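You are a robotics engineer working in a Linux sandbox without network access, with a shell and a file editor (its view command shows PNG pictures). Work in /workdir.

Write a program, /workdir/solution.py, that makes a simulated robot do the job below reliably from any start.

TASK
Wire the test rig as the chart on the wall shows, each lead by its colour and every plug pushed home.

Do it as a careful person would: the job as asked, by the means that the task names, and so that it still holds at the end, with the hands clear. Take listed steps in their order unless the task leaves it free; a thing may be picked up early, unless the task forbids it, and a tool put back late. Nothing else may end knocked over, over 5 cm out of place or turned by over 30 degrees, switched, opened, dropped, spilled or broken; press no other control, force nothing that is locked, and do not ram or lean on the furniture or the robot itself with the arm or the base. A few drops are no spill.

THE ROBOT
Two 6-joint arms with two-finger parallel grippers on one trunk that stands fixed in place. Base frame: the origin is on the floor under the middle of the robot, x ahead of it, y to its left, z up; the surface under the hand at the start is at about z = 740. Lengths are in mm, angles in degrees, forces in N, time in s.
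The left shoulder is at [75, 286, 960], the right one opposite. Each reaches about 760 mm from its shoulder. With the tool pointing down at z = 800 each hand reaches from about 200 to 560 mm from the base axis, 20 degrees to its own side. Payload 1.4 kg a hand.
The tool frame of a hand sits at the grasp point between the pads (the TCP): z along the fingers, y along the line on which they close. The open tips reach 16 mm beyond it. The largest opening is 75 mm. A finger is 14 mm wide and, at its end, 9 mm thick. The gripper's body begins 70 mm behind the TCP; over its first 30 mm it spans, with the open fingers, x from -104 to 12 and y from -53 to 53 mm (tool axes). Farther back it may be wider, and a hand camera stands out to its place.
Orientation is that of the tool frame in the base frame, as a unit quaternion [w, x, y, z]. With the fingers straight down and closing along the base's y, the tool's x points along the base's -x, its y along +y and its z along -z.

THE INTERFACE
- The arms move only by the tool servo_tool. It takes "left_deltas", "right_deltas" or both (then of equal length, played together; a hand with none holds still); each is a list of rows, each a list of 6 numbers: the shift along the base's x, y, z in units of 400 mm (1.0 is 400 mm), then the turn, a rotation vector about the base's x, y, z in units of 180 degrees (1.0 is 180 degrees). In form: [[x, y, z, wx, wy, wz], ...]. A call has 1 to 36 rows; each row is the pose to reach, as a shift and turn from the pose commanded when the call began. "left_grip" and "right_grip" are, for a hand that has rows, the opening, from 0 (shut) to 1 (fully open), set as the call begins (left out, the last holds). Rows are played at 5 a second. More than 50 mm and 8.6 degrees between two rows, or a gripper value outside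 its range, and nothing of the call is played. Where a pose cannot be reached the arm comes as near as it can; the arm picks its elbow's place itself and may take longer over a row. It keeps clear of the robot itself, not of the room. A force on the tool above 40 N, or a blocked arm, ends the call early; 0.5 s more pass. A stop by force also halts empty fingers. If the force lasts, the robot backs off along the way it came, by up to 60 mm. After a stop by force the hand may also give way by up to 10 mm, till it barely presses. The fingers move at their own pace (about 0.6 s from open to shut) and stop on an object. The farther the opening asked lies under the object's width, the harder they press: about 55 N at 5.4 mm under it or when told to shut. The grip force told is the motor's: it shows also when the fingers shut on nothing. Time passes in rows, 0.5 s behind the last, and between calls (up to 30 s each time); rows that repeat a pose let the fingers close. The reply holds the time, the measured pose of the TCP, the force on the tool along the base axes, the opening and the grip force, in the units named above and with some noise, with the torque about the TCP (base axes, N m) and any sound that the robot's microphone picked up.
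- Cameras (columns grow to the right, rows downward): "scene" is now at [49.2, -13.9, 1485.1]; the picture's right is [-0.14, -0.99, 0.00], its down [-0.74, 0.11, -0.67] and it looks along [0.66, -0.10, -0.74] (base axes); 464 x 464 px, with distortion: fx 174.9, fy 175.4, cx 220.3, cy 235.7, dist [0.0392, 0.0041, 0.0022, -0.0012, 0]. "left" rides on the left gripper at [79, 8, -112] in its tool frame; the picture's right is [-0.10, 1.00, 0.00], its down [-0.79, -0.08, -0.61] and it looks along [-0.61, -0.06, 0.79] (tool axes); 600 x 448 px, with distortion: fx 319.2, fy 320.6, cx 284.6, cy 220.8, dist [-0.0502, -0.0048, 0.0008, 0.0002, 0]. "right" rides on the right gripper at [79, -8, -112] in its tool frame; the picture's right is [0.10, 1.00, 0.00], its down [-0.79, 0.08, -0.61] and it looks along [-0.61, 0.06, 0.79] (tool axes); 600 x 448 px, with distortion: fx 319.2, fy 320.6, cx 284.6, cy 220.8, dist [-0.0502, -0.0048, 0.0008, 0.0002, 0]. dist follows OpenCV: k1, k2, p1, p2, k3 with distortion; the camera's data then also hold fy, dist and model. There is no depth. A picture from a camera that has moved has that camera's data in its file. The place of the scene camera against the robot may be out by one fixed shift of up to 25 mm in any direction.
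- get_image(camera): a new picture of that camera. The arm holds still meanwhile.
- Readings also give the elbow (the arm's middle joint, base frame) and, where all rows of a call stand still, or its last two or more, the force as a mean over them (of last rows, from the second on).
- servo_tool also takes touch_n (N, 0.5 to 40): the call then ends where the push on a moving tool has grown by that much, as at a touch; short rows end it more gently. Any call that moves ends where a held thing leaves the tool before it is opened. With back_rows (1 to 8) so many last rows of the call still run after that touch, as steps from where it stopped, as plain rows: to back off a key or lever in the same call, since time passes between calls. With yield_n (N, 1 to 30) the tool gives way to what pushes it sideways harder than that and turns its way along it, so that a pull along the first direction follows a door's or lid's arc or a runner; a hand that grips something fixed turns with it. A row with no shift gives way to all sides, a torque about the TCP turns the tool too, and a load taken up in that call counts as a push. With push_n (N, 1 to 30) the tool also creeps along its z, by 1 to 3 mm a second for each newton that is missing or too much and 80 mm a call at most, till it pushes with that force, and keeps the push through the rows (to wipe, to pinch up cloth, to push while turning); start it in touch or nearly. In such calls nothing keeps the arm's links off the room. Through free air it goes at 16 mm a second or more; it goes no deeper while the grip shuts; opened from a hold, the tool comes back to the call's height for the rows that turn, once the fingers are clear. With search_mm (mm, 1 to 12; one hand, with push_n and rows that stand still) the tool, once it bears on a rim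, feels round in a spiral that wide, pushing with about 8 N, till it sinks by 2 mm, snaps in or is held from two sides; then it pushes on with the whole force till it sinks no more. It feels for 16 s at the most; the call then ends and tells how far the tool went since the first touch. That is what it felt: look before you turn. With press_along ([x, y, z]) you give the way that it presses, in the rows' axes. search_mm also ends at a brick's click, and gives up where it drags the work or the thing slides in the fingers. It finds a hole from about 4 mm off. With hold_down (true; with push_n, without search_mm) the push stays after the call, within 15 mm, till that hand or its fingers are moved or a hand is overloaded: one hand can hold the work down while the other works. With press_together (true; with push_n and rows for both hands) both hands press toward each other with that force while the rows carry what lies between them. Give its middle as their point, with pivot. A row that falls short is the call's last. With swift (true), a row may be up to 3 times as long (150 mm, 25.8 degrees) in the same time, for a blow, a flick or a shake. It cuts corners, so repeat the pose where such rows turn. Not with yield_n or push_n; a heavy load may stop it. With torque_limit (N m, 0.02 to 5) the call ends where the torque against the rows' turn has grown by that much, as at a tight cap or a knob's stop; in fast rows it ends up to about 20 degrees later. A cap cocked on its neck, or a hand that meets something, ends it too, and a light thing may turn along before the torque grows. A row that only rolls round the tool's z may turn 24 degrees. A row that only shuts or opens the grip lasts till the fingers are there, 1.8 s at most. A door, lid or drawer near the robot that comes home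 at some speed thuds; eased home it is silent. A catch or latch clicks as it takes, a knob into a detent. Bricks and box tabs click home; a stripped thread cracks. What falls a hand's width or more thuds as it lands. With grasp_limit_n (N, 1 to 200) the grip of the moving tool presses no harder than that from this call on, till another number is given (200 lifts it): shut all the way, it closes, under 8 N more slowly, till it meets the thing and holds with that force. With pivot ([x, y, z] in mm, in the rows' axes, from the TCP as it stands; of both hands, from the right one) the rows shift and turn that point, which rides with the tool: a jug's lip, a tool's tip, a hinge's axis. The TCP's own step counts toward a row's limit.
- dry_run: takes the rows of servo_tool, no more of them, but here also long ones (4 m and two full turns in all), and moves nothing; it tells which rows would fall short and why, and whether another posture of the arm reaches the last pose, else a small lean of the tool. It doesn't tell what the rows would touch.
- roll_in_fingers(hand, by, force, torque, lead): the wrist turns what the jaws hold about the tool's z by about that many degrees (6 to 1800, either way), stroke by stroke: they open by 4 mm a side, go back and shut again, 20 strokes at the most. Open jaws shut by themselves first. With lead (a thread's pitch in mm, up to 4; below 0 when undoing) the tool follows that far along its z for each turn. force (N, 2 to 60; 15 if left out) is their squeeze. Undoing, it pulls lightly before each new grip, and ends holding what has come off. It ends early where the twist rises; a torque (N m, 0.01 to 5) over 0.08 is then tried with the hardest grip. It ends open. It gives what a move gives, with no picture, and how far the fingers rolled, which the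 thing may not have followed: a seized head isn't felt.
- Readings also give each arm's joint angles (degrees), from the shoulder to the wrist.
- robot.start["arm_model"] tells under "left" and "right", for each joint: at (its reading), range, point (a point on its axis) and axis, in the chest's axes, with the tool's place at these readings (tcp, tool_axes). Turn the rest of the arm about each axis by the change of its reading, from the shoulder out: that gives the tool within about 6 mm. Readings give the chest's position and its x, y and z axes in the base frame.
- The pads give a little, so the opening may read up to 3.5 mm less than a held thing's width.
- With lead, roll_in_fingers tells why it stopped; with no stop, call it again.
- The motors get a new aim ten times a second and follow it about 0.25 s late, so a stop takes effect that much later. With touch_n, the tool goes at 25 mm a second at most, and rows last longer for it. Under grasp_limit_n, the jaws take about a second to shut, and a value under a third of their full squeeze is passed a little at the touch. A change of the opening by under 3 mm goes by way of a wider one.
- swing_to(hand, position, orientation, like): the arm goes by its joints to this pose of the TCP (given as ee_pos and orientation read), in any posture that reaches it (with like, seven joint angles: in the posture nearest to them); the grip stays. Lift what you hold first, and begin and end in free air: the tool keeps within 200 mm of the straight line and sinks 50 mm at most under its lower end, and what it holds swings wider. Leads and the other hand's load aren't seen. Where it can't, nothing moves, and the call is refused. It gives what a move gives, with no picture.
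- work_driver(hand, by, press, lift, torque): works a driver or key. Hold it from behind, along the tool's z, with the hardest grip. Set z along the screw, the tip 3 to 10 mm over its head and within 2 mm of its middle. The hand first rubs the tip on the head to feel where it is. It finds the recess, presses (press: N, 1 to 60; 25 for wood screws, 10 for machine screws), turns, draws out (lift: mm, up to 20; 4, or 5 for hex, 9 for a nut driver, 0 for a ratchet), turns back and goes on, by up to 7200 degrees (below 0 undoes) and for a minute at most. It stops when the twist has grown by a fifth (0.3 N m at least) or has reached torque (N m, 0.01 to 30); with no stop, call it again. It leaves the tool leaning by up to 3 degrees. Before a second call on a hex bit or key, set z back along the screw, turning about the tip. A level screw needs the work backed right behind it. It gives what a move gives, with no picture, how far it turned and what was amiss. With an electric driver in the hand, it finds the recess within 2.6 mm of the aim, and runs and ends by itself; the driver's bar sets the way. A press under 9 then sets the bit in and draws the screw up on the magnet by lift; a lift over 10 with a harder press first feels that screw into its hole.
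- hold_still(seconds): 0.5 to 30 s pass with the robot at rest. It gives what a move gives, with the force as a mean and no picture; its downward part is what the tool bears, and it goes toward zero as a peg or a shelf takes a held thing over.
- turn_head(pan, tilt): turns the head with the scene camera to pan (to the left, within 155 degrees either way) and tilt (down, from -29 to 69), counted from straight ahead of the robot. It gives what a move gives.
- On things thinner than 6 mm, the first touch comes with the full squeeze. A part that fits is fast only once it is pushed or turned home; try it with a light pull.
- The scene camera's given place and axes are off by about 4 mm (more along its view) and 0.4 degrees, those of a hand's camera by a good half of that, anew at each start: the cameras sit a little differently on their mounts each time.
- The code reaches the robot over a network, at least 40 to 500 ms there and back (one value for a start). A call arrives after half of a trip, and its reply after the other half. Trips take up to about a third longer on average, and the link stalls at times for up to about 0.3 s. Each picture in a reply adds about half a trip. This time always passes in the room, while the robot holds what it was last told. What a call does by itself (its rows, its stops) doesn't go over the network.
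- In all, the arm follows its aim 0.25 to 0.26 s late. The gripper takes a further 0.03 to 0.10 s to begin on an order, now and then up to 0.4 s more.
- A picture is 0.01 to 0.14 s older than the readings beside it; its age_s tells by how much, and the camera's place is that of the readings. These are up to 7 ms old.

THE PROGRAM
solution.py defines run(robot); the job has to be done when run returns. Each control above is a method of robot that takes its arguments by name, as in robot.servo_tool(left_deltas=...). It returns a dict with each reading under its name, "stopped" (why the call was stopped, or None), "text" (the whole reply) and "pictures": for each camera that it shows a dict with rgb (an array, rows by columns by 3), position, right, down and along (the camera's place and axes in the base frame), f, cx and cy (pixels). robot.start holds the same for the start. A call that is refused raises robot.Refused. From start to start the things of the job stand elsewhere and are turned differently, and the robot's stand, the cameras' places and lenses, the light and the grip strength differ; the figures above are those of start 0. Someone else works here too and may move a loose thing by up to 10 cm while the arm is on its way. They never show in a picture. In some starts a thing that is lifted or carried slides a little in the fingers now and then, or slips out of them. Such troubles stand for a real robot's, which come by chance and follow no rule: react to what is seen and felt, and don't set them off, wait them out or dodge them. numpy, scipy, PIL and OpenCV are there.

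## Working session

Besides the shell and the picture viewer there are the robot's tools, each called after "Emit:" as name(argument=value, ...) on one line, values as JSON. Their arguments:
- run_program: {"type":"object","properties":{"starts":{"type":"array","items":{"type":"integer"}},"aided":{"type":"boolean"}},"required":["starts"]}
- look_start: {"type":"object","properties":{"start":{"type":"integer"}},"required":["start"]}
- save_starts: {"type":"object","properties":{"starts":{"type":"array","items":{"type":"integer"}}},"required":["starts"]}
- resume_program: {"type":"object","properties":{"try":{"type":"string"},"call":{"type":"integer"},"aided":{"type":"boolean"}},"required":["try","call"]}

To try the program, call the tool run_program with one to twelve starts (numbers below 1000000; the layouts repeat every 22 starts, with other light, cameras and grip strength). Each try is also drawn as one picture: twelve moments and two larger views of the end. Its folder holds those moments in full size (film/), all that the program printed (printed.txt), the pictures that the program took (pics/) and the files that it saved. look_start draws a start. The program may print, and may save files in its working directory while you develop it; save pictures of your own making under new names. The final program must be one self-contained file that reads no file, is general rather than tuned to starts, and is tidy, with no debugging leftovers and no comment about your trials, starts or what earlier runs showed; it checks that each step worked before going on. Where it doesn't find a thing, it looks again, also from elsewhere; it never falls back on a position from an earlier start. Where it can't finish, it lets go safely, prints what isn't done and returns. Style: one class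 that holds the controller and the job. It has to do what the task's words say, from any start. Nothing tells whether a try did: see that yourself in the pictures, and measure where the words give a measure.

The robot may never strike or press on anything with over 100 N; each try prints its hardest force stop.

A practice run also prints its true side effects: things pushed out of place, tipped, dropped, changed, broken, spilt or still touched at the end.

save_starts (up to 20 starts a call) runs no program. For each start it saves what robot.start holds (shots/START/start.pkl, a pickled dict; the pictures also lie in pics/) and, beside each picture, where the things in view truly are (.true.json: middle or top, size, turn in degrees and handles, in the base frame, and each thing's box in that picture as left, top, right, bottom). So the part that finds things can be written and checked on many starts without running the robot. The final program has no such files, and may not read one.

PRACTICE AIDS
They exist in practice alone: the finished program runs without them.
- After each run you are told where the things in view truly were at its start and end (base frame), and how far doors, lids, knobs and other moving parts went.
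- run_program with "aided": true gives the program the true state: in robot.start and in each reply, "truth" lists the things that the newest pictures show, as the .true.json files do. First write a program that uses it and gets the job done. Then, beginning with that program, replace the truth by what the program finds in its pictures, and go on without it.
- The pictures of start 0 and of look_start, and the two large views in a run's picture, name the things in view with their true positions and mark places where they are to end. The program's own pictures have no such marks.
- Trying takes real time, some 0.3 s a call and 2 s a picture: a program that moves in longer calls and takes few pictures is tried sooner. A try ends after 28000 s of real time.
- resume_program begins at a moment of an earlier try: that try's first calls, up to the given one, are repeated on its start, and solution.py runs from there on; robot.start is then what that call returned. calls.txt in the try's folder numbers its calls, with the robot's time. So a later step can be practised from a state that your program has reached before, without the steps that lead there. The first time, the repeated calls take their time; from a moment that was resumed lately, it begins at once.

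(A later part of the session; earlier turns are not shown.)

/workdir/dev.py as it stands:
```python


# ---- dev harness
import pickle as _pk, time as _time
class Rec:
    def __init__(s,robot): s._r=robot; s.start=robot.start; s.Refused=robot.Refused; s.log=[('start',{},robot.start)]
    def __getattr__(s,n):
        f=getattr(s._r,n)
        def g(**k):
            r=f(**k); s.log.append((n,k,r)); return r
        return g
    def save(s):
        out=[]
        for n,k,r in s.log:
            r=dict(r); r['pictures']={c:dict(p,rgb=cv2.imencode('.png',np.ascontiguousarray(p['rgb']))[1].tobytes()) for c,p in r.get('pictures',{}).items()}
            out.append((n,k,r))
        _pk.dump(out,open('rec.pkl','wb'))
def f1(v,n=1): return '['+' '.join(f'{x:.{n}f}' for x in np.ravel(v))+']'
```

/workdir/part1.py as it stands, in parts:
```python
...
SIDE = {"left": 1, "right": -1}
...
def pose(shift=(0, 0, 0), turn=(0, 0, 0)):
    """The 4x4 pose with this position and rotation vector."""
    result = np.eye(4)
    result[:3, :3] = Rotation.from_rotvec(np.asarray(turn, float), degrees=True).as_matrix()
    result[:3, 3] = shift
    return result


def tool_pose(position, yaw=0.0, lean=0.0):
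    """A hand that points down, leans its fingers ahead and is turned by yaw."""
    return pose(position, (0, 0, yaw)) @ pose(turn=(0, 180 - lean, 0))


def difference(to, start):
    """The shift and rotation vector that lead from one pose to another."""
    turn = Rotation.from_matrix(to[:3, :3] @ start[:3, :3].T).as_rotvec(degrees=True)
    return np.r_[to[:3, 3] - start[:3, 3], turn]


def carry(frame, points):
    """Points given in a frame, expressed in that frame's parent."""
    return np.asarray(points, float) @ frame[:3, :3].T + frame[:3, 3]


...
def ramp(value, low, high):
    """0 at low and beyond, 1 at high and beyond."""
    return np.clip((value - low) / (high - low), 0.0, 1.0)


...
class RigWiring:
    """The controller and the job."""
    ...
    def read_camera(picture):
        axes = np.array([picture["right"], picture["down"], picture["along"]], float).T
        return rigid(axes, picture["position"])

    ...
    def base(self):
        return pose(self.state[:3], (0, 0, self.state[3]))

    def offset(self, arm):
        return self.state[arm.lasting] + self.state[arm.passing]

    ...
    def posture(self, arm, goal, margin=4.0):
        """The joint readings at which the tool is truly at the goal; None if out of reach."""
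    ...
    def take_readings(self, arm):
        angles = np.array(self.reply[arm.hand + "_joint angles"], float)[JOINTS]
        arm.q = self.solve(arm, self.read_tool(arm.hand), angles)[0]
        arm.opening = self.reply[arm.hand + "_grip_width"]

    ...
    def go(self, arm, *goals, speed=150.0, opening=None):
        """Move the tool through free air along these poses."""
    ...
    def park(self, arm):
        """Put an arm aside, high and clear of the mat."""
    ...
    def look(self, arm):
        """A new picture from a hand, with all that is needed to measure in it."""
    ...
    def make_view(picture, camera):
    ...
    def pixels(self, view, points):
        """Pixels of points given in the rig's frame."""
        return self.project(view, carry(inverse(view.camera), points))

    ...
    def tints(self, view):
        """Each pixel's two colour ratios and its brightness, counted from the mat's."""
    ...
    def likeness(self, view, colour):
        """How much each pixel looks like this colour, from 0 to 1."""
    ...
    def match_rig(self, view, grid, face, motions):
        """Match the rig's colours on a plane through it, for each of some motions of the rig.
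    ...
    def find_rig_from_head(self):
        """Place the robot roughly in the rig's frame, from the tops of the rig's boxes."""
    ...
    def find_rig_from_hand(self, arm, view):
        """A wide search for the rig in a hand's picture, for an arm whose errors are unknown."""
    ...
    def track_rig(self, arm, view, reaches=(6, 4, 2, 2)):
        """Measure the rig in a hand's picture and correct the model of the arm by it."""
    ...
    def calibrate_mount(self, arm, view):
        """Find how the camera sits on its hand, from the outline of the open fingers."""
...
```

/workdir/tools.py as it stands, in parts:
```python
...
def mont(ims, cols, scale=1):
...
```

```bash
cd /workdir && sed -n 290,470p part1.py
```

```text
            before, way = start, np.sign(end - start) * (np.abs(end - start) > 0.04)
            lead = np.where(way > 0, arm.lead[1], np.where(
                way < 0, arm.lead[-1], np.clip(lead, arm.lead[-1], arm.lead[1])))
            aims += [q + lead for q in self.path(arm, start, end, speed)]
            start = end
        self.play(arm, aims + aims[-1:] * rest, opening)
        return before, way

    def go(self, arm, *goals, speed=150.0, opening=None):
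        """Move the tool through free air along these poses."""
        postures = [self.posture(arm, goal) for goal in goals]
        if any(q is None for q in postures):
            raise Trouble("a pose is out of reach")
        before, way = self.drive(arm, postures, speed, opening)
        slid = (arm.q - before) * way > 0.1
        for sign in (1, -1):
            error = np.clip(arm.aim - arm.q - arm.lead[sign], -FRICTION, FRICTION)
            stuck = (way == sign) & ~slid & (error * sign >= -0.02)
            change = np.where((way == sign) & slid, error, 0.0)
            change += np.where(stuck, 0.5 * (postures[-1] - arm.q).clip(-0.5, 0.5), 0.0)
            arm.lead[sign] += change
            arm.lead[-sign] += 0.5 * change

    def settle(self, arm, goal, tolerance, speed=60.0):
        """Go to a pose and correct until the readings agree with it."""
        for _ in range(4):
            self.go(arm, goal, speed=speed)
            miss = difference(goal, self.tool(arm))
            if np.linalg.norm(miss[:3]) < tolerance and np.linalg.norm(miss[3:]) < 1.0:
                break

    def press(self, arm, goal, force, rows=4):
        """Stay at a pose and exert a force (N, rig's axes) by straining the soft joints."""
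        q = self.solve(arm, inverse(self.base()) @ goal, arm.q + self.offset(arm))[0]
        jacobian = self.forward(arm, q)[1]
        torque = np.degrees(jacobian[:3]).T @ (self.base()[:3, :3].T @ force) / 1000
        aim = q - self.offset(arm) + np.degrees(torque / STIFFNESS) + (arm.lead[1] + arm.lead[-1]) / 2
        steps = np.r_[np.arange(1, rows + 1) / rows, 1.0]
        self.play(arm, [arm.aim + (aim - arm.aim) * share for share in steps])

    def grip(self, arm, opening, rows=5):
        self.play(arm, [arm.aim] * rows, opening)

    def park(self, arm):
        """Put an arm aside, high and clear of the mat."""
        here = self.tool(arm)
        above = here.copy()
        above[2, 3] = max(here[2, 3], MAT_Z + 160)
        aside = self.base() @ tool_pose((250, 480 * SIDE[arm.hand], 1000))
        if np.linalg.norm(aside[:3, 3] - here[:3, 3]) > 30:
            lift = [above] if self.posture(arm, above) is not None else []
            self.go(arm, *lift, aside, speed=200.0)

    # -------------------------------------------------------------- pictures

    def look(self, arm):
        """A new picture from a hand, with all that is needed to measure in it."""
        picture = self.robot.get_image(camera=arm.hand)["pictures"][arm.hand]
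        arm.q = self.solve(arm, self.read_camera(picture) @ inverse(arm.told_mount), arm.q)[0]
        self.age_errors(arm)
        view = self.make_view(picture, self.tool(arm) @ arm.mount)
        view.free = self.clear_of_gripper(view, arm)
        return view

    @staticmethod
    def make_view(picture, camera):
        rgb = picture["rgb"].astype(np.float32)
        lens = np.array([[picture["f"], 0, picture["cx"]],
                         [0, picture.get("fy", picture["f"]), picture["cy"]], [0, 0, 1.0]])
        return SimpleNamespace(
            rgb=rgb, soft=np.sqrt(rgb + 4) / 4, camera=camera, lens=lens, tint=None,
            dist=np.array(picture.get("dist", np.zeros(5)), float),
            free=np.ones(rgb.shape[:2], np.uint8))

    @staticmethod
    def project(view, points):
        """Pixels of points given in the camera's frame."""
        depth = np.maximum(points[..., 2], 1e-3)
        x, y = (np.clip(points[..., i] / depth, -3, 3) for i in (0, 1))
        k1, k2, p1, p2 = view.dist[:4]
        r2 = np.minimum(x * x + y * y, 3.0)
        scale = 1 + k1 * r2 + k2 * r2 * r2
        bent = np.stack([x * scale + 2 * p1 * x * y + p2 * (r2 + 2 * x * x),
                         y * scale + 2 * p2 * x * y + p1 * (r2 + 2 * y * y)], -1)
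        return bent * np.diag(view.lens)[:2] + view.lens[:2, 2]

    def pixels(self, view, points):
        """Pixels of points given in the rig's frame."""
        return self.project(view, carry(inverse(view.camera), points))

    @staticmethod
    def on_plane(view, pixels, axis, level):
        """Where the rays of these pixels meet a plane across one of the rig's axes."""
        flat = cv2.undistortPoints(np.asarray(pixels, float).reshape(-1, 1, 2), view.lens, view.dist)
        rays = np.c_[flat[:, 0], np.ones(len(flat))] @ view.camera[:3, :3].T
        reach = (level - view.camera[axis, 3]) / rays[:, axis]
        return view.camera[:3, 3] + rays * np.where(reach > 0, reach, 1e5)[:, None]

    @staticmethod
    def sample(image, pixels, how=cv2.INTER_LINEAR):
        return cv2.remap(image, pixels.astype(np.float32), None, how)

    @staticmethod
    def fill(mask, pixels, value=1):
        hull = cv2.convexHull(np.round(pixels * 8).astype(np.int32))
        cv2.fillConvexPoly(mask, hull, value, shift=3)

    def clear_of_gripper(self, view, arm):
        parts = [list(itertools.product((-100, 12), (-41, 41), (-100, -70)))]
        end = [(6, 0, 14.7), (6, 2.7, 14.7), (-6, 0, 14), (-6, 2.7, 14)]
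        middle = [(6.7, 1.2, -14.8), (6.7, 7.6, -14.8), (-33, 1.4, -14.8), (-33, 7.6, -14.8)]
        root = [(8, 3, -70), (8, 23, -70), (8, 22, -51), (-90, 5, -50), (-90, 22, -50), (-90, 22, -70)]
        for sign in (1, -1):
            parts += [(np.array(part) + (0, arm.opening / 2, 0)) * (1, sign, 1)
                      for part in (end + middle, middle + root)]
        free = np.ones_like(view.free)
        for part in parts:
            self.fill(free, self.project(view, carry(inverse(arm.mount), part)), 0)
        return cv2.erode(free, np.ones((3, 3), np.uint8))

    def find_edges(self, view, place, edges, reach):
        """Search the picture across each model edge. Gives hit, pixel, normal and strength."""
        at = self.project(view, carry(place, edges[:, :3]))
        along = self.project(view, carry(place, edges[:, :3] + 0.1 * edges[:, 3:6])) - at
        along /= np.linalg.norm(along, axis=1, keepdims=True) + 1e-9
        normal = along[:, ::-1] * (1, -1)
        bright = self.project(view, carry(place, edges[:, :3] + 0.1 * edges[:, 6:9])) - at
        sign = np.sign((bright * normal).sum(1))[:, None]
        steps = np.arange(-reach - 1.0, reach + 1.01, 0.5)
        grid = (at[:, None, None] + normal[:, None, None] * steps[:, None, None]
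                + along[:, None, None] * np.array([-1.0, 0.0, 1.0])[:, None]).reshape(len(at), -1, 2)
        profile = self.sample(view.soft, grid, cv2.INTER_CUBIC).reshape(len(at), -1, 3, 3).mean(2)
        slope = profile[:, 2:] - profile[:, :-2]
        slope = np.where(sign == 0, np.sqrt((slope ** 2).mean(2)), slope.mean(2) * sign)
        free = self.sample(view.free, grid, cv2.INTER_NEAREST).reshape(len(at), -1, 3).all(2)
        slope *= free[:, 2:] & free[:, :-2]
        steps = steps[1:-1]
        best = 1 + np.argmax((slope * np.exp(-0.5 * (steps / reach) ** 2))[:, 1:-1], 1)
        before, peak, after = (slope[np.arange(len(at)), best + i] for i in (-1, 0, 1))
        shift = steps[best] + 0.25 * np.clip(
            (before - after) / np.minimum(before - 2 * peak + after, -1e-6), -2, 2)
        middle = free.shape[1] // 2
        visible = free[:, middle - 3:middle + 4].all(1)
        strength = np.minimum(peak / 0.12, 1.0) * (peak > 0.035) * (peak > np.maximum(before, after) - 0.01)
        return visible, at + normal * shift[:, None], normal, strength

    def fit(self, view, place, outline, pivot, doubt, reaches, noise=1.0):
        """Fit a model's pose in the camera's frame to the edges in the picture.

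        outline(pose) gives the model's edges. The pose may shift and turn about
        the frame pivot, as far as the covariance doubt allows.
        """
        prior, inner = inverse(doubt), inverse(pivot) @ place
        change, known, share, count = np.zeros(6), prior, 0.0, 0
        for reach in reaches:
            edges = outline(place)
            if len(edges) == 0:
                break
            visible, pixels, normal, strength = self.find_edges(view, place, edges, reach)
            points, pixels, normal, strength = (
                part[visible] for part in (edges[:, :3], pixels, normal, strength))
            for _ in range(4):
                seen = carry(place, points)
                miss = ((pixels - self.project(view, seen)) * normal).sum(1)
                pull = np.c_[normal, -(normal * seen[:, :2]).sum(1) / seen[:, 2]]
                pull = pull * view.lens[0, 0] / seen[:, 2:] @ pivot[:3, :3]
                lever = carry(inverse(pivot), seen) - change[:3]
                jacobian = np.c_[pull, np.radians(np.cross(lever, pull))]
                weight = strength / (1 + (miss / (reach / 4)) ** 2) / noise ** 2
                known = prior + jacobian.T @ (jacobian * weight[:, None])
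                change = change + np.linalg.solve(known, jacobian.T @ (weight * miss) - prior @ change)
                place = pivot @ pose(change[:3], change[3:]) @ inner
            count = int(np.sum((np.abs(miss) < 0.9) & (strength > 0)))
            share = count / max(len(points), 1)
        return SimpleNamespace(place=place, change=change, doubt=inverse(known), share=share, count=count)

    def tints(self, view):
        """Each pixel's two colour ratios and its brightness, counted from the mat's."""
        if view.tint is None:
            logs = np.log(view.rgb + 6)
            tint = np.dstack([logs[..., 0] - logs[..., 1], logs[..., 2] - logs[..., 1], logs.mean(2)])
```

```bash
cd /workdir && python3 -c "
import pickle,numpy as np
np.set_printoptions(precision=3,suppress=True,linewidth=150)
d=pickle.load(open('shots/0/start.pkl','rb'))
for h in ('left','right'):
    m=d['arm_model'][h]
    for k in m: print(h,k,np.array(m[k]).tolist())
print([k for k in d])
"; cat base.py kin.py
```

```text
left at [43.41, 16.06, 0.0, 79.09, 84.58, 90.39, 43.22]
left range [[-148.0, 173.0], [-88.0, 118.0], [0.0, 0.0], [2.0, 175.0], [-88.0, 88.0], [2.0, 178.0], [-118.0, 118.0]]
left point [[60.0, 300.0, -40.9], [74.5, 286.2, 0.0], [74.5, 286.2, 0.0], [127.6, 236.1, 253.7], [308.8, 64.7, 291.5], [337.7, 37.3, 217.7], [309.3, 64.5, 182.2]]
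left axis [[0.0, 0.0, -1.0], [0.6872, 0.7265, 0.0], [0.0, 0.0, 0.0], [0.6872, 0.7265, 0.0], [0.6872, 0.7265, 0.0], [0.7265, -0.6871, 0.0049], [-0.0082, -0.0016, 1.0]]
left slides [False, False, False, False, False, False, False]
left tcp [266.4, 64.9, 50.8]
left tool_axes [[-1.0, 0.0033, -0.0082], [0.0033, 1.0, 0.0016], [0.0082, 0.0016, -1.0]]
right at [-36.63, 3.97, 0.0, 94.21, 81.41, 90.77, -36.36]
right range [[-148.0, 173.0], [-88.0, 118.0], [0.0, 0.0], [2.0, 175.0], [-88.0, 88.0], [2.0, 178.0], [-118.0, 118.0]]
right point [[60.0, -300.0, -40.9], [76.1, -311.9, 0.0], [76.1, -311.9, 0.0], [90.7, -322.8, 263.4], [292.2, -472.6, 287.9], [324.3, -496.5, 214.2], [292.5, -473.4, 178.6]]
right axis [[0.0, 0.0, 1.0], [0.5966, 0.8026, 0.0], [0.0, 0.0, 0.0], [0.5966, 0.8026, 0.0], [0.5966, 0.8026, 0.0], [-0.8025, 0.5966, -0.0073], [-0.0022, -0.0152, -0.9999]]
right slides [False, False, False, False, False, False, False]
right tcp [248.3, -475.2, 47.7]
right tool_axes [[-1.0, 0.0046, 0.0021], [0.0046, 0.9999, -0.0152], [-0.0022, -0.0152, -0.9999]]
['stopped', 'text', 'clock', 'left_ee_pos', 'left_orientation', 'left_ft_force', 'left_torque', 'left_grip_width', 'left_finger_force', 'left_joint angles', 'left_elbow', 'right_ee_pos', 'right_orientation', 'right_ft_force', 'right_torque', 'right_grip_width', 'right_finger_force', 'right_joint angles', 'right_elbow', 'chest position', 'chest axes', 'head pan, tilt', 'pictures', 'arm_model']
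import numpy as np, pickle
from scipy.spatial.transform import Rotation as Rot
def quat(q): return Rot.from_quat([q[1],q[2],q[3],q[0]]).as_matrix()
DOWN=np.diag([-1.,1,-1])
def ori(yaw=0,pitch=0,roll=0):
    # pitch>0: fingers point ahead
    return Rot.from_euler('z',yaw,degrees=True).as_matrix()@Rot.from_euler('x',roll,degrees=True).as_matrix()@Rot.from_euler('y',-pitch,degrees=True).as_matrix()@DOWN
class B:
    def __init__(s,robot):
        s.r=robot; s.last=robot.start
        s.cmd={h:(np.array(s.last[h+'_ee_pos']),quat(s.last[h+'_orientation'])) for h in('left','right')}
    def pose(s,h): return np.array(s.last[h+'_ee_pos']),quat(s.last[h+'_orientation'])
    def move(s,goals,step=40,turn=7,hold=1,**kw):
        n=1;D={}
        for h,(p,R) in goals.items():
            p0,R0=s.cmd[h]; d=np.array(p,float)-p0; w=Rot.from_matrix(R@R0.T).as_rotvec(degrees=True)
            D[h]=(d,w); n=max(n,int(np.ceil(np.linalg.norm(d)/step)),int(np.ceil(np.linalg.norm(w)/turn)))
        a={h+'_deltas':[list(map(float,np.r_[d/400,w/180]*min(1,(i+1)/n))) for i in range(n+hold)] for h,(d,w) in D.items()}
        s.last=s.r.servo_tool(**a,**kw)
        for h,(p,R) in goals.items(): s.cmd[h]=(np.array(p,float),R)
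        return s.last
    def shot(s,cam,tag=''):
        r=s.r.get_image(camera=cam); s.n=getattr(s,'n',0)+1
        d={k:v for k,v in r.items() if k!='text'}; d['cam']=cam; d['cmd']=dict(s.cmd)
        pickle.dump(d,open(f'shot_{s.n:03d}_{cam}{tag}.pkl','wb')); s.last=r
        return r['pictures'][cam]
from tools import *
J6=[0,1,3,4,5,6]
class Arm:
    def __init__(s,start,h):
        m=start['arm_model'][h]; C=np.array(start['chest axes'],float).T; c=np.array(start['chest position'])
        s.q0=np.array(m['at'])[J6]; s.lim=np.array(m['range'])[J6]
        s.pt=np.array(m['point'])[J6]@C.T+c; ax=np.array(m['axis'])[J6]@C.T; s.ax=ax/np.linalg.norm(ax,axis=1)[:,None]
        s.tcp=C@m['tcp']+c; U,_,V=np.linalg.svd(C@np.array(m['tool_axes']).T); s.R=U@V
    def fk(s,q):
        R=np.eye(3); t=np.zeros(3); A=[];P=[]
        Rs=Rot.from_rotvec(s.ax*(q-s.q0)[:,None],degrees=True).as_matrix()
        for r,a,p in zip(Rs,s.ax,s.pt):
            A.append(R@a); P.append(R@p+t); t=t+R@(p-r@p); R=R@r
        p=R@s.tcp+t; A=np.array(A); P=np.array(P)
        s.A,s.P=A,P
        return p,R@s.R,np.vstack([np.cross(A,p-P).T*np.pi/180,A.T])
    def ik(s,p,R,q=None):
        q=s.q0.copy() if q is None else q.copy()
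        w=np.array([1,1,1,3,3,3.])
        for _ in range(40):
            p1,R1,J=s.fk(q); e=np.r_[p-p1,Rot.from_matrix(R@R1.T).as_rotvec(degrees=True)]*w
            if np.linalg.norm(e)<0.05: break
            J=J*w[:,None]; d=np.linalg.solve(J.T@J+0.05*np.eye(6),J.T@e)
            q=np.clip(q+d*min(1,20/abs(d).max()),*s.lim.T)
        return q,np.linalg.norm(e)
if __name__=='__main__':
    np.set_printoptions(suppress=True,precision=2,linewidth=160)
    for st in (0,1,5):
        d=pickle.load(open(f'shots/{st}/start.pkl','rb'))
        for h in('left','right'):
            a=Arm(d,h); p,R,_=a.fk(np.array([0,0,90,90,90,0.])); print(st,h,p,(a.P-[0,0,0]).round(1).tolist(),Rot.from_matrix(R@np.diag([-1,1,-1])).as_rotvec(degrees=True))
    d=pickle.load(open(f'shots/0/start.pkl','rb')); a=Arm(d,'left')
    print(a.fk(np.array([45.1, 37.3, 97.6, 22.7, 110.4, 40.8]))[0],[404.0, -1.9, 805.2])
    print(a.fk(np.array([43.3, 74.0, 27.2, 78.3, 90.4, 42.6]))[0],[401.2, -60.1, 803.3])
    from base import ori
    for pitch in (20,30):
      print('reach, pitch',pitch)
      for x in (190,250,350,450,520):
        row=[]
        for y in (380,250,100,0,-100,-220):
            ok=[yaw for yaw in range(-180,180,10) if a.ik(np.array([x,y,756]),ori(yaw,pitch),np.array([-np.degrees(np.arctan2(y-300,x-60)),30,90,40,90,np.clip(yaw-np.degrees(np.arctan2(y-300,x-60)),-110,110)]))[1]<1]
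            g=np.split(ok,np.nonzero(np.diff(ok)>10)[0]+1) if ok else []
            row.append(f'y{y}:'+','.join(f'{k[0]}..{k[-1]}' for k in g))
        print(x,'  '.join(row))
```

View /workdir/start0/pics/000_scene.png

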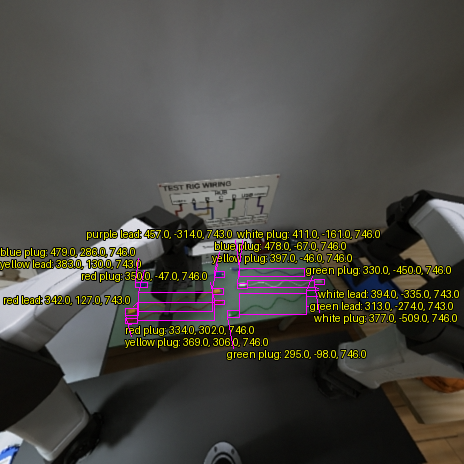

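```bash
cd /workdir && sed -n 470,478p part1.py; cat > off.py <<'EOF'
import pickle, numpy as np, cv2, importlib, sys
np.set_printoptions(precision=2,suppress=True,linewidth=170)
class Fake:
    class Refused(Exception): pass
    def __init__(s,start): s.start=start
def start(n): return pickle.load(open(f'/workdir/shots/{n}/start.pkl','rb'))
def rec(run):
    L=pickle.load(open(f'/workdir/runs/{run}/rec.pkl','rb'))
    for n,k,r in L:
        for p in r.get('pictures',{}).values():
            p['rgb']=cv2.imdecode(np.frombuffer(p['rgb'],np.uint8),1)
    return L
EOF
cat > t1.py <<'EOF'
from off import *
from part1 import *
w=RigWiring(Fake(start(0))); w.state[:4]=(-530,80,-778,0)
print(Rotation.from_matrix(tool_pose((0,0,0),0,30)[:3,:3]).as_quat())
for h,a in w.arms.items():
    s=SIDE[h]
    for p,y,l in (((-200,170*s,200),60,35),((-200,170*s,200),0,35),((-200,170*s,200),0,0),((-150,40*s,150),0,40),((-150,0,300),0,70),((-130,200*s,200),0,0),((-260,200*s,220),0,-10),((-130,40*s,200),0,0),((-20,370*s,0),0,35),((-20,0,0),0,35),((-200,170*s,-20),60,35)):
        print(h,p,y,l,w.posture(a,tool_pose(p,y,l)))
for n in range(0,22,3):
    w=RigWiring(Fake(start(n)))
    for h,a in w.arms.items():
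        v=w.make_view(w.robot.start['pictures'][h],np.eye(4))
        print(n,h,w.calibrate_mount(a,v),difference(a.mount,a.told_mount))
EOF
python3 t1.py
```

```text
            tint = np.dstack([logs[..., 0] - logs[..., 1], logs[..., 2] - logs[..., 1], logs.mean(2)])
            grid = np.stack(np.meshgrid(np.arange(-330, -20, 4.0), np.arange(-400, 400, 4.0), MAT_Z), -1)
            pixels = self.pixels(view, grid[:, :, 0])
            mat = self.sample(tint, pixels)[self.sample(view.free, pixels, cv2.INTER_NEAREST) > 0]
            if len(mat) < 50:
                raise Trouble("the mat is not in view")
            view.tint = tint - np.median(mat, 0)
        return view.tint

[0.   0.97 0.   0.26]
left (-200, 170, 200) 60 35 None
left (-200, 170, 200) 0 35 [ 44.95  -1.48 109.39  45.73 113.89  39.25]
left (-200, 170, 200) 0 0 [33.81 23.73 76.28 80.   90.   33.79]
left (-150, 40, 150) 0 40 [ 54.05  26.91  87.23  39.62 121.35  46.55]
left (-150, 0, 300) 0 70 [ 64.83  20.44  79.5   30.59 148.24  36.01]
left (-130, 200, 200) 0 0 None
left (-260, 200, 220) 0 -10 None
left (-130, 40, 200) 0 0 None
left (-20, 370, 0) 0 35 [  1.51  34.46 114.08  -3.52  90.86   1.22]
left (-20, 0, 0) 0 35 [ 44.24  68.25  47.49  37.61 113.58  38.55]
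left (-200, 170, -20) 60 35 [ 47.43  39.18 107.84  44.82 123.18 110.94]
right (-200, -170, 200) 60 35 [ -0.41 -12.25 117.99  55.18  60.09 -55.23]
right (-200, -170, 200) 0 35 [ 13.3  -21.67 126.52  40.89  97.6   10.99]
right (-200, -170, 200) 0 0 [ 9.    9.94 94.23 75.83 90.    9.03]
right (-150, -40, 150) 0 40 [ 36.08   0.93 121.12  23.83 112.25  29.2 ]
right (-150, 0, 300) 0 70 [ 50.89 -11.57 116.58  15.   136.83  22.84]
right (-130, -200, 200) 0 0 [ 2.94 25.31 74.01 80.69 90.    2.97]
right (-260, -200, 220) 0 -10 None
right (-130, -40, 200) 0 0 None
right (-20, -370, 0) 0 35 [-21.06  39.   105.28   2.57  78.12 -17.48]
right (-20, 0, 0) 0 35 [ 29.36  44.27  94.99   9.35 106.34  24.77]
right (-200, -170, -20) 60 35 [ -0.41  17.2  148.66  -4.94  60.09 -55.23]
0 left True [-2.56 -0.14  1.74 -0.19  0.27 -0.18]
0 right True [ 1.26  0.37 -2.57  0.3  -0.08 -0.11]
3 left True [-3.45 -2.9  -0.38 -0.03  0.07 -0.29]
3 right True [ 2.23  0.36 -4.42 -0.15  0.12  0.18]
6 left True [ 5.05  0.45 -4.22 -0.18  0.19 -0.25]
6 right True [ 1.95  2.22  0.01 -0.02  0.09  0.01]
9 left True [ 1.2  -2.04 -0.45 -0.33  0.25 -0.06]
9 right True [ 2.51  0.44 -3.62 -0.04  0.42  0.36]
12 left True [-1.02 -4.05 -1.7  -0.14  0.09  0.12]
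12 right True [ 2.83 -1.65 -0.74 -0.04  0.3   0.12]
15 left True [ 1.98  1.01 -3.1  -0.37 -0.08 -0.1 ]
15 right True [-0.33  2.62 -1.04 -0.07  0.02  0.04]
18 left True [ 1.76 -2.56 -1.72 -0.2   0.25 -0.12]
18 right True [-1.18  0.28  0.6   0.06  0.38 -0.04]
21 left True [-2.1  -0.55  3.69 -0.46  0.17  0.09]
21 right True [-3.24  1.02  3.46  0.29  0.04  0.12]
```

```bash
cd /workdir && cat > job1.py <<'EOF'

def run(robot):
    rec=Rec(robot); w=RigWiring(rec)
    try:
        w.state[:4]=(-530,80,-778,0)
        for a in w.arms.values(): w.park(a)
        w.find_rig_from_head(); print('base',f1(w.state[:4]))
        for h,a in w.arms.items():
            s=SIDE[h]
            w.go(a,tool_pose((-220,170*s,150),0,0),speed=200.); v=w.look(a); print(h,'mount',w.calibrate_mount(a,v),f1(difference(a.mount,a.told_mount)))
            w.go(a,tool_pose((-150,40*s,150),0,40),speed=200.,opening=0); v=w.look(a); print('rig',w.find_rig_from_hand(a,v),v.rig.share,v.rig.count,f1(w.state[:4]),f1(w.offset(a)))
            if h=='left':
                w.go(a,tool_pose((-150,0,300),0,70),speed=200.); v=w.look(a)
            for p,l in (((-180,280,150),0),((-300,280,170),0),((-300,60,170),0),((-180,60,140),5)):
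                try:
                    w.go(a,tool_pose((p[0],p[1]*s,p[2]),0,l),speed=200.); v=w.look(a); print('  track',w.track_rig(a,v),round(v.rig.share,2),v.rig.count,f1(v.rig.change))
                except Trouble as e: print('  no',p,e)
            w.park(a)
    except Trouble as e: print('TROUBLE',e)
    finally: rec.save()
EOF
cat part1.py dev.py job1.py > solution.py
```

```text
(no output)
```

Emit:
run_program(starts=[0,1])

```text
start 0: the program ran to its end; ended at 63 s after 31 calls; force stops 0; side effects: none; picture: runs/008_start0/film.png
truly, at the start (base frame, mm): red lead middle [342.0, 127.0, 743.0]; red plug middle [334.0, 302.0, 746.0], turned 2.0 degrees; red plug middle [350.0, -47.0, 746.0], turned -178.0 degrees; yellow lead middle [383.0, 130.0, 743.0]; yellow plug middle [369.0, 306.0, 746.0], turned 5.0 degrees; yellow plug middle [397.0, -46.0, 746.0], turned -175.0 degrees; blue lead middle [479.0, 110.0, 743.0]; blue plug middle [479.0, 286.0, 746.0], turned 0.0 degrees; blue plug middle [478.0, -67.0, 746.0], turned 180.0 degrees; green lead middle [313.0, -274.0, 743.0]; green plug middle [295.0, -98.0, 746.0], turned 6.0 degrees; green plug middle [330.0, -450.0, 746.0], turned -174.0 degrees; white lead middle [394.0, -335.0, 743.0]; white plug middle [411.0, -161.0, 746.0], turned -6.0 degrees; white plug middle [377.0, -509.0, 746.0], turned 174.0 degrees; purple lead middle [457.0, -314.0, 743.0]
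truly, at the end (base frame, mm): red lead middle [342.0, 127.0, 743.0]; red plug middle [334.0, 302.0, 746.0], turned 2.0 degrees; red plug middle [350.0, -47.0, 746.0], turned -178.0 degrees; yellow lead middle [383.0, 130.0, 743.0]; yellow plug middle [369.0, 306.0, 746.0], turned 5.0 degrees; yellow plug middle [397.0, -46.0, 746.0], turned -175.0 degrees; blue lead middle [479.0, 110.0, 743.0]; blue plug middle [479.0, 286.0, 746.0], turned 0.0 degrees; blue plug middle [478.0, -67.0, 746.0], turned 180.0 degrees; green lead middle [313.0, -274.0, 743.0]; green plug middle [295.0, -98.0, 746.0], turned 6.0 degrees; green plug middle [330.0, -450.0, 746.0], turned -174.0 degrees; white lead middle [394.0, -335.0, 743.0]; white plug middle [411.0, -161.0, 746.0], turned -6.0 degrees; white plug middle [377.0, -509.0, 746.0], turned 174.0 degrees; purple lead middle [457.0, -314.0, 743.0]
base [-554.0 101.0 -778.0 0.0]
left mount True [-2.7 0.1 1.8 -0.2 0.3 -0.1]
rig False 0.1951219512195122 80 [-587.1 32.1 -780.1 3.4] [-0.5 2.1 1.3 1.3 2.3 3.9]
  track False 0.15 36 [7.5 10.3 -1.7 -1.0 0.5 -1.7]
  track False 0.2 44 [12.2 16.1 -2.5 -1.1 -0.0 -2.0]
  track False 0.33 96 [-2.6 -8.0 2.8 0.3 0.3 0.6]
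  track False 0.2 65 [-1.5 7.1 0.2 -0.5 -0.3 -0.8]
right mount True [1.2 0.5 -2.6 0.3 -0.1 -0.0]
rig False 0.14383561643835616 63 [-607.5 9.3 -781.4 4.9] [0.9 -0.3 0.1 -0.7 -2.7 0.2]
  track False 0.16 45 [-2.6 -5.2 1.9 0.5 0.7 0.4]
  track False 0.19 52 [-0.3 5.1 -0.5 -0.0 0.4 0.1]
  track False 0.31 85 [-0.8 4.0 -1.7 0.0 -0.6 -0.3]
  track False 0.2 68 [-5.1 -5.5 -4.6 -0.7 -2.1 0.5]

start 1: the program ran to its end; ended at 70 s after 32 calls; force stops 0; side effects: none; picture: runs/008_start1/film.png
truly, at the start (base frame, mm): red lead middle [233.0, 205.0, 743.0]; red plug middle [233.0, 380.0, 746.0], turned 0.0 degrees; red plug middle [233.0, 30.0, 746.0], turned -180.0 degrees; yellow lead middle [335.0, 202.0, 743.0]; yellow plug middle [316.0, 377.0, 746.0], turned 6.0 degrees; yellow plug middle [355.0, 26.0, 746.0], turned -174.0 degrees; blue lead middle [426.0, 195.0, 743.0]; blue plug middle [452.0, 370.0, 746.0], turned -8.0 degrees; blue plug middle [401.0, 21.0, 746.0], turned 172.0 degrees; green lead middle [293.0, -207.0, 743.0]; green plug middle [298.0, -31.0, 746.0], turned -2.0 degrees; green plug middle [288.0, -384.0, 746.0], turned 178.0 degrees; white lead middle [352.0, -243.0, 743.0]; white plug middle [364.0, -69.0, 746.0], turned -4.0 degrees; white plug middle [340.0, -417.0, 746.0], turned 176.0 degrees; purple lead middle [439.0, -228.0, 743.0]
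truly, at the end (base frame, mm): red lead middle [233.0, 205.0, 743.0]; red plug middle [233.0, 380.0, 746.0], turned 0.0 degrees; red plug middle [233.0, 30.0, 746.0], turned -180.0 degrees; yellow lead middle [335.0, 202.0, 743.0]; yellow plug middle [316.0, 377.0, 746.0], turned 6.0 degrees; yellow plug middle [355.0, 26.0, 746.0], turned -174.0 degrees; blue lead middle [426.0, 195.0, 743.0]; blue plug middle [452.0, 370.0, 746.0], turned -8.0 degrees; blue plug middle [401.0, 21.0, 746.0], turned 172.0 degrees; green lead middle [293.0, -207.0, 743.0]; green plug middle [298.0, -31.0, 746.0], turned -2.0 degrees; green plug middle [288.0, -384.0, 746.0], turned 178.0 degrees; white lead middle [352.0, -243.0, 743.0]; white plug middle [364.0, -69.0, 746.0], turned -4.0 degrees; white plug middle [340.0, -417.0, 746.0], turned 176.0 degrees; purple lead middle [439.0, -228.0, 743.0]
base [-530.0 5.0 -778.0 0.0]
left mount True [-1.8 0.8 3.9 -0.2 0.0 -0.1]
rig False 0.141439205955335 57 [-513.9 67.9 -783.1 -3.7] [0.9 0.4 0.7 -1.5 -2.5 -2.6]
  track False 0.28 75 [4.9 0.8 -2.1 -0.3 1.3 -1.4]
  track False 0.27 59 [4.5 26.8 1.3 -2.7 0.5 -2.2]
  track False 0.27 80 [-3.4 -3.3 0.1 -0.1 -0.1 0.3]
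  track False 0.22 74 [-0.8 4.4 -0.8 -0.1 -0.2 -0.2]
right mount True [-1.1 3.4 1.9 0.1 -0.0 0.0]
rig False 0.2009685230024213 83 [-499.6 -24.4 -790.4 -0.7] [0.7 0.7 1.3 -1.5 -3.3 -2.9]
  track False 0.3 80 [1.8 -6.4 3.1 1.1 0.6 0.7]
  track False 0.35 94 [-11.4 4.2 5.1 0.1 -0.3 -1.0]
  track False 0.26 77 [-5.9 3.4 -10.0 -0.1 -2.1 -0.2]
  track False 0.23 78 [-3.9 3.8 -5.2 0.0 -1.4 -0.1]
```

```bash
cd /workdir && cat >> off.py <<'EOF'
class Replay:
    """answers picture requests from a record, in order"""
    class Refused(Exception): pass
    def __init__(s,run):
        s.L=rec(run); s.start=s.L[0][2]; s.i=0
        s.pics=[i for i,(n,k,r) in enumerate(s.L) if n=='get_image']; s.k=0
    def turn_head(s,**k): pass
    def get_image(s,camera):
        i=s.pics[s.k]; s.k+=1; s.i=i
        assert s.L[i][1]['camera']==camera,(s.L[i][1],camera)
        return s.L[i][2]
    def sync(s,w,k=None):
        if k is not None: s.k=k
        i=s.pics[s.k]; c=s.L[i][1]['camera']
        for j in range(i,-1,-1):
            if 'left_ee_pos' in s.L[j][2]: w.reply=s.L[j][2]; break
        for a in w.arms.values(): w.take_readings(a)
        return w.arms.get(c)
def bgr(view,g=0.7): return np.ascontiguousarray((255*(view.rgb/255)**g).astype(np.uint8)[:,:,::-1])
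def draw(w,view,pts=None,scale=2,flip=True,col=(0,255,255),im=None):
    if im is None: im=cv2.resize(bgr(view),None,fx=scale,fy=scale,interpolation=cv2.INTER_CUBIC)
    if pts is None: pts=w.rig_edges[:,:3]
    for u,v in w.pixels(view,pts):
        if abs(u)<2000 and abs(v)<2000: cv2.circle(im,(int((u+.5)*scale*8),int((v+.5)*scale*8)),6,col,-1,cv2.LINE_AA,3)
    return np.ascontiguousarray(im[::-1,::-1]) if flip else im
EOF
cat > t2.py <<'EOF'
from off import *
from part1 import *
from tools import mont
ims=[]
for run in ('008_start0','008_start1'):
    R=Replay(run); w=RigWiring(R); w.state[:4]=(-530,80,-778,0)
    w.find_rig_from_head(); print(w.state[:4],R.k)
    p=R.L[R.i][2]['pictures']['scene']; v=w.make_view(p,w.base()@w.read_camera(p)); ims.append(draw(w,v,flip=False)[300:800,100:900])
    a=R.sync(w); v=w.look(a); w.calibrate_mount(a,v)
    a=R.sync(w); v=w.look(a); ims.append(cv2.resize(draw(w,v),None,fx=.67,fy=.67,interpolation=cv2.INTER_AREA))
cv2.imwrite('tmp/a.png',mont(ims,2))
EOF
python3 t2.py
```

```text
[-554.  101. -778.    0.] 1
[-530.    5. -778.    0.] 1
```

View /workdir/tmp/a.png

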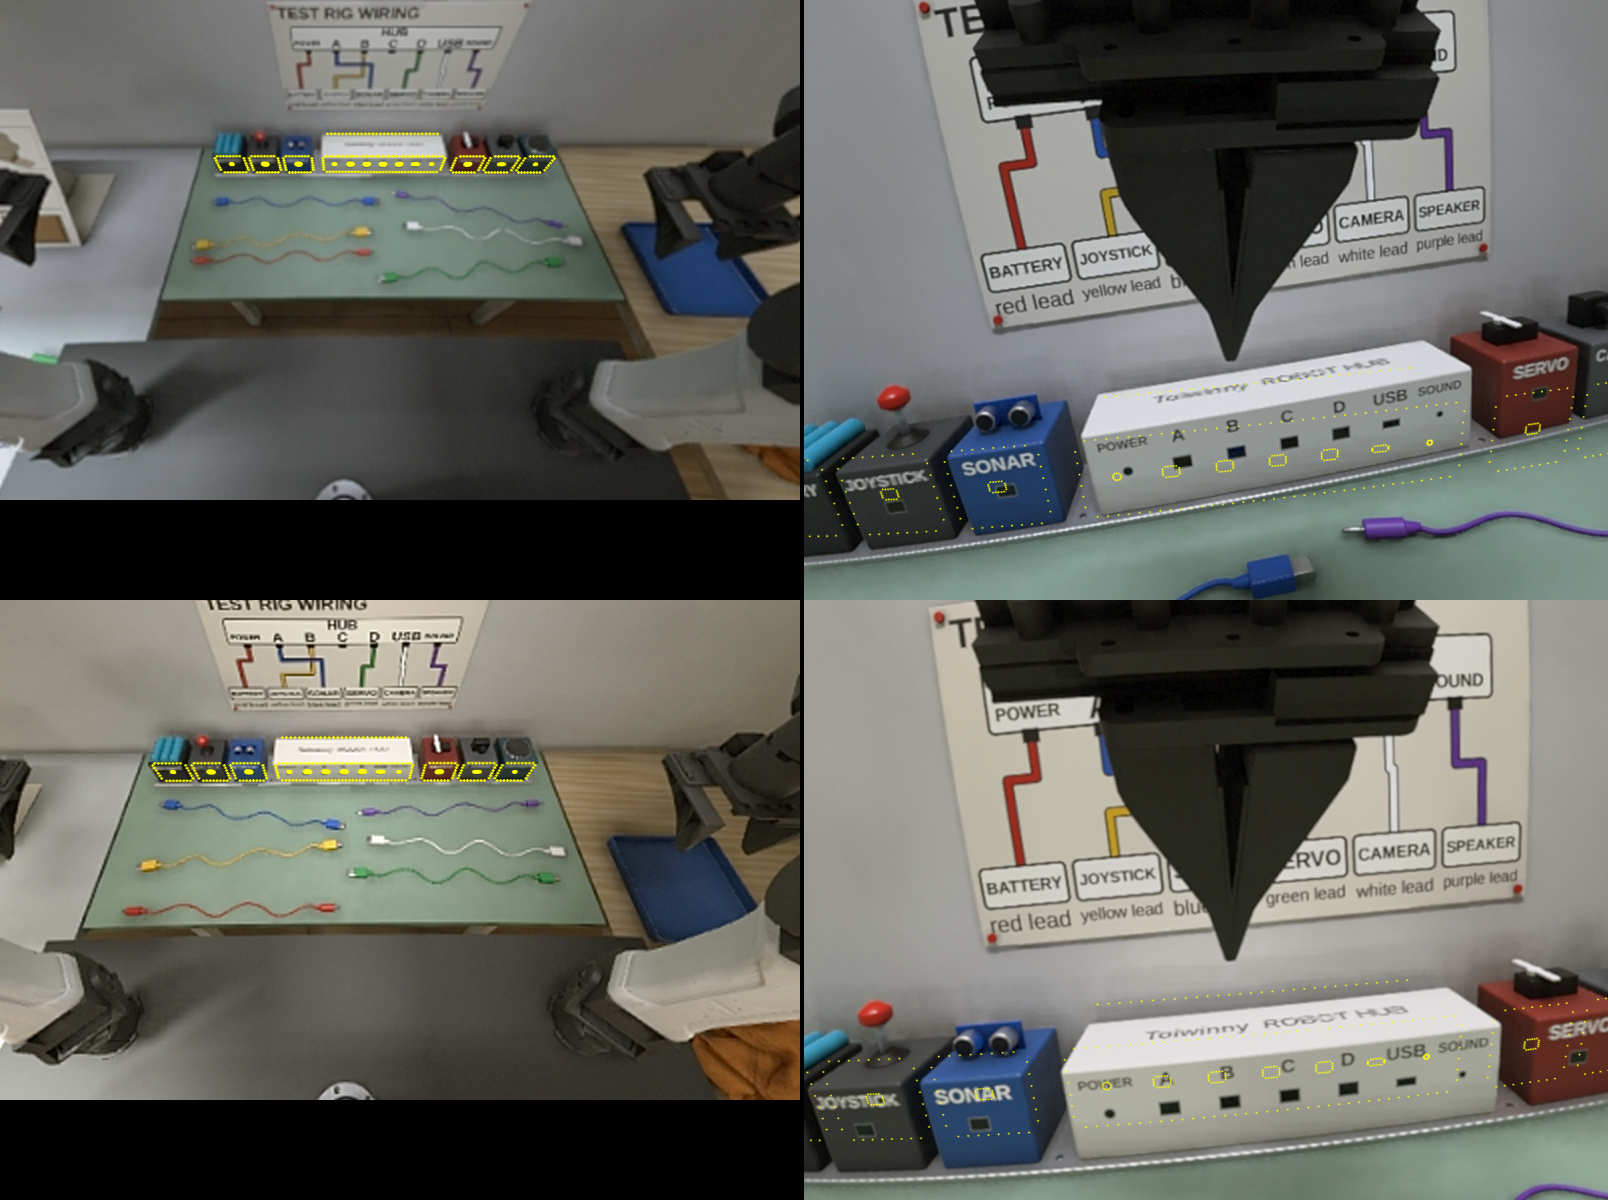

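```bash
cd /workdir && cat > t2.py <<'EOF'
from off import *
from part1 import *
from tools import mont
ims=[]
for run in ('008_start0','008_start1'):
    R=Replay(run); w=RigWiring(R); w.state[:4]=(-530,80,-778,0)
    w.find_rig_from_head(); print(w.state[:4],R.k)
    a=R.sync(w); v=w.look(a); w.calibrate_mount(a,v)
    a=R.sync(w); v=w.look(a)
    z, y = np.meshgrid(np.arange(-130, 130, 3.0), np.arange(-520, 520, 3.0))
    grid = np.dstack([np.zeros_like(y), y, z])
    motions = [pose((x, 0, 0), (roll, 0, yaw)) for x in (-30, -15, 0, 15, 30) for roll in np.arange(-7.5, 8, 2.5) for yaw in np.arange(-8, 9, 4)]
    score, motion = w.match_rig(v, grid, np.abs(z) < 33, motions); print(score,difference(motion,np.eye(4)))
    ims.append(draw(w,v,carry(motion,w.rig_edges[:,:3]),1))
    tint=w.tints(v)
    white = ramp(tint[..., 2], 0.1, 0.5) * ramp(np.linalg.norm(tint[..., :2] - 0.18, axis=2), 0.3, 0.15)
    dark = ramp(tint[..., 2], -0.15, -0.5)
    ims.append((np.dstack([w.likeness(v,'blue')+.3*dark,white+.3*dark,w.likeness(v,'red')+.3*dark]).clip(0,1)*255).astype(np.uint8)[::-1,::-1])
    print(w.find_rig_from_hand(a,v)); ims.append(draw(w,v,None,1))
cv2.imwrite('tmp/a.png',mont(ims,3))
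EOF
python3 t2.py
```

```text
[-554.  101. -778.    0.] 1
0.375701 [30.09  1.3  29.97 -2.5   0.   -8.  ]
False
[-530.    5. -778.    0.] 1
0.42075235 [ 1.25 -8.91 15.    0.    0.    8.  ]
False
```

View /workdir/tmp/a.png

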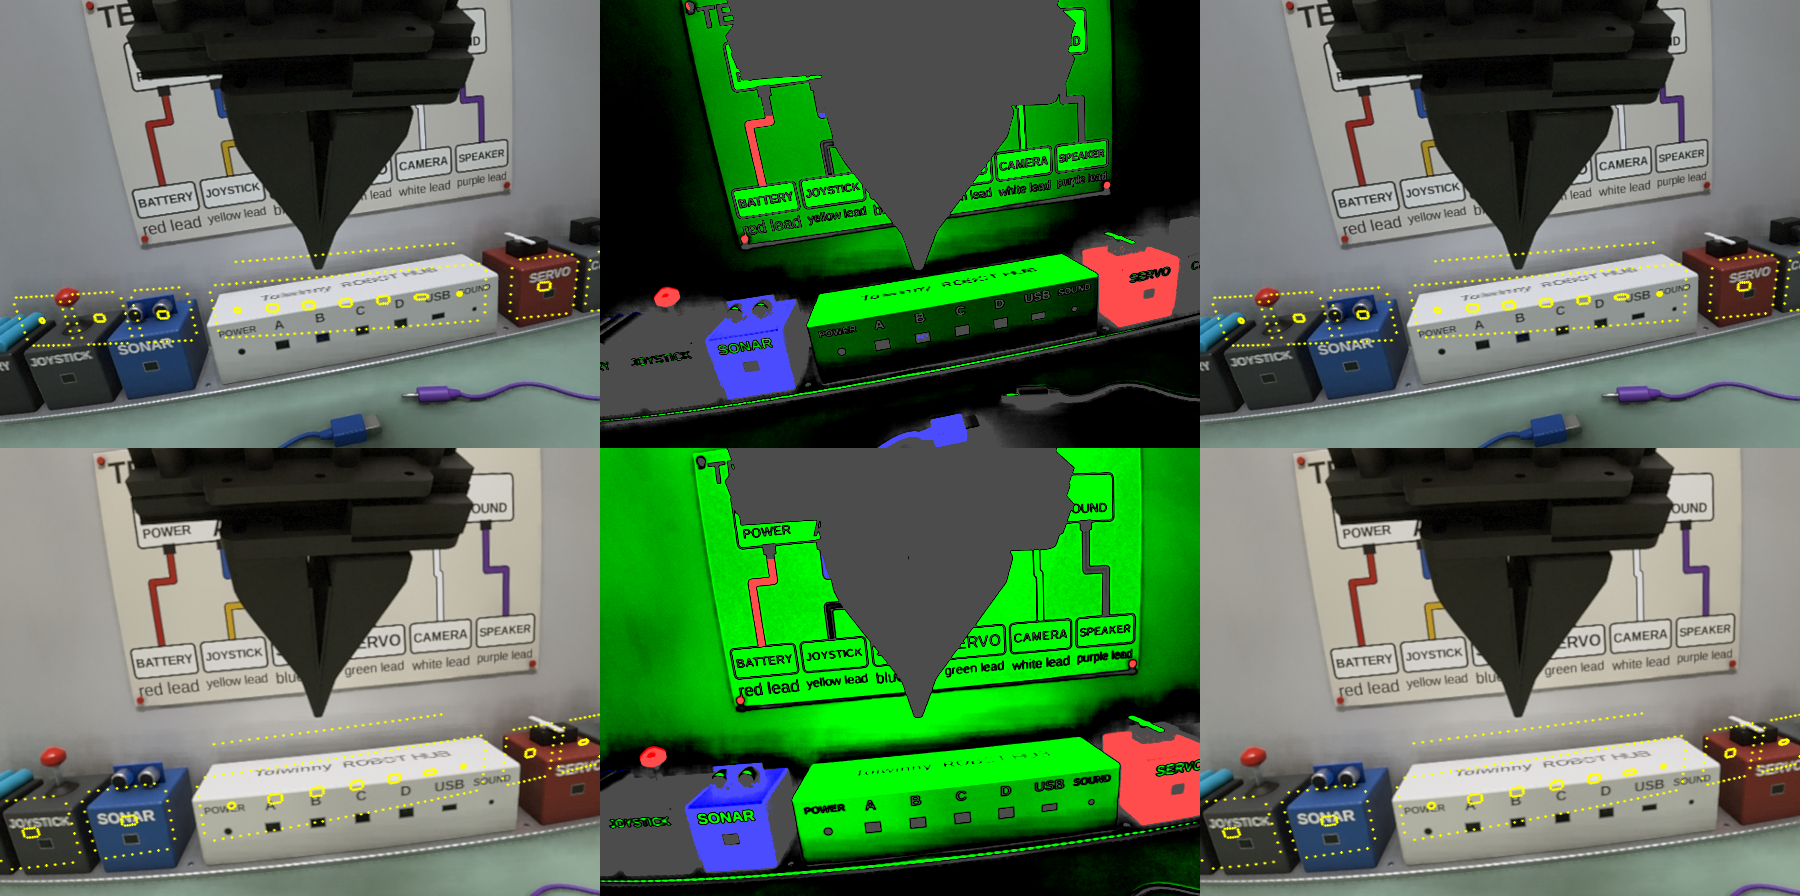

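```bash
cd /workdir && cat > t3.py <<'EOF'
from off import *
from tools import mont
import sys
L=rec(sys.argv[1])
ims=[(r['pictures'][k['camera']]['rgb'][::-1,::-1,::-1] if k['camera']!='scene' else r['pictures'][k['camera']]['rgb'][:448,:,::-1]) for n,k,r in L if n=='get_image']
a,b=(int(sys.argv[2]),int(sys.argv[3])) if len(sys.argv)>2 else (0,99)
print(len(ims))
ims=[np.ascontiguousarray(i) for i in ims]
for j,i in enumerate(ims): cv2.putText(i,str(j),(5,20),0,.7,(0,255,255),2)
cv2.imwrite('tmp/a.png',mont(ims[a:b],3))
EOF
python3 t3.py 008_start0 1 10
```

```text
14
```

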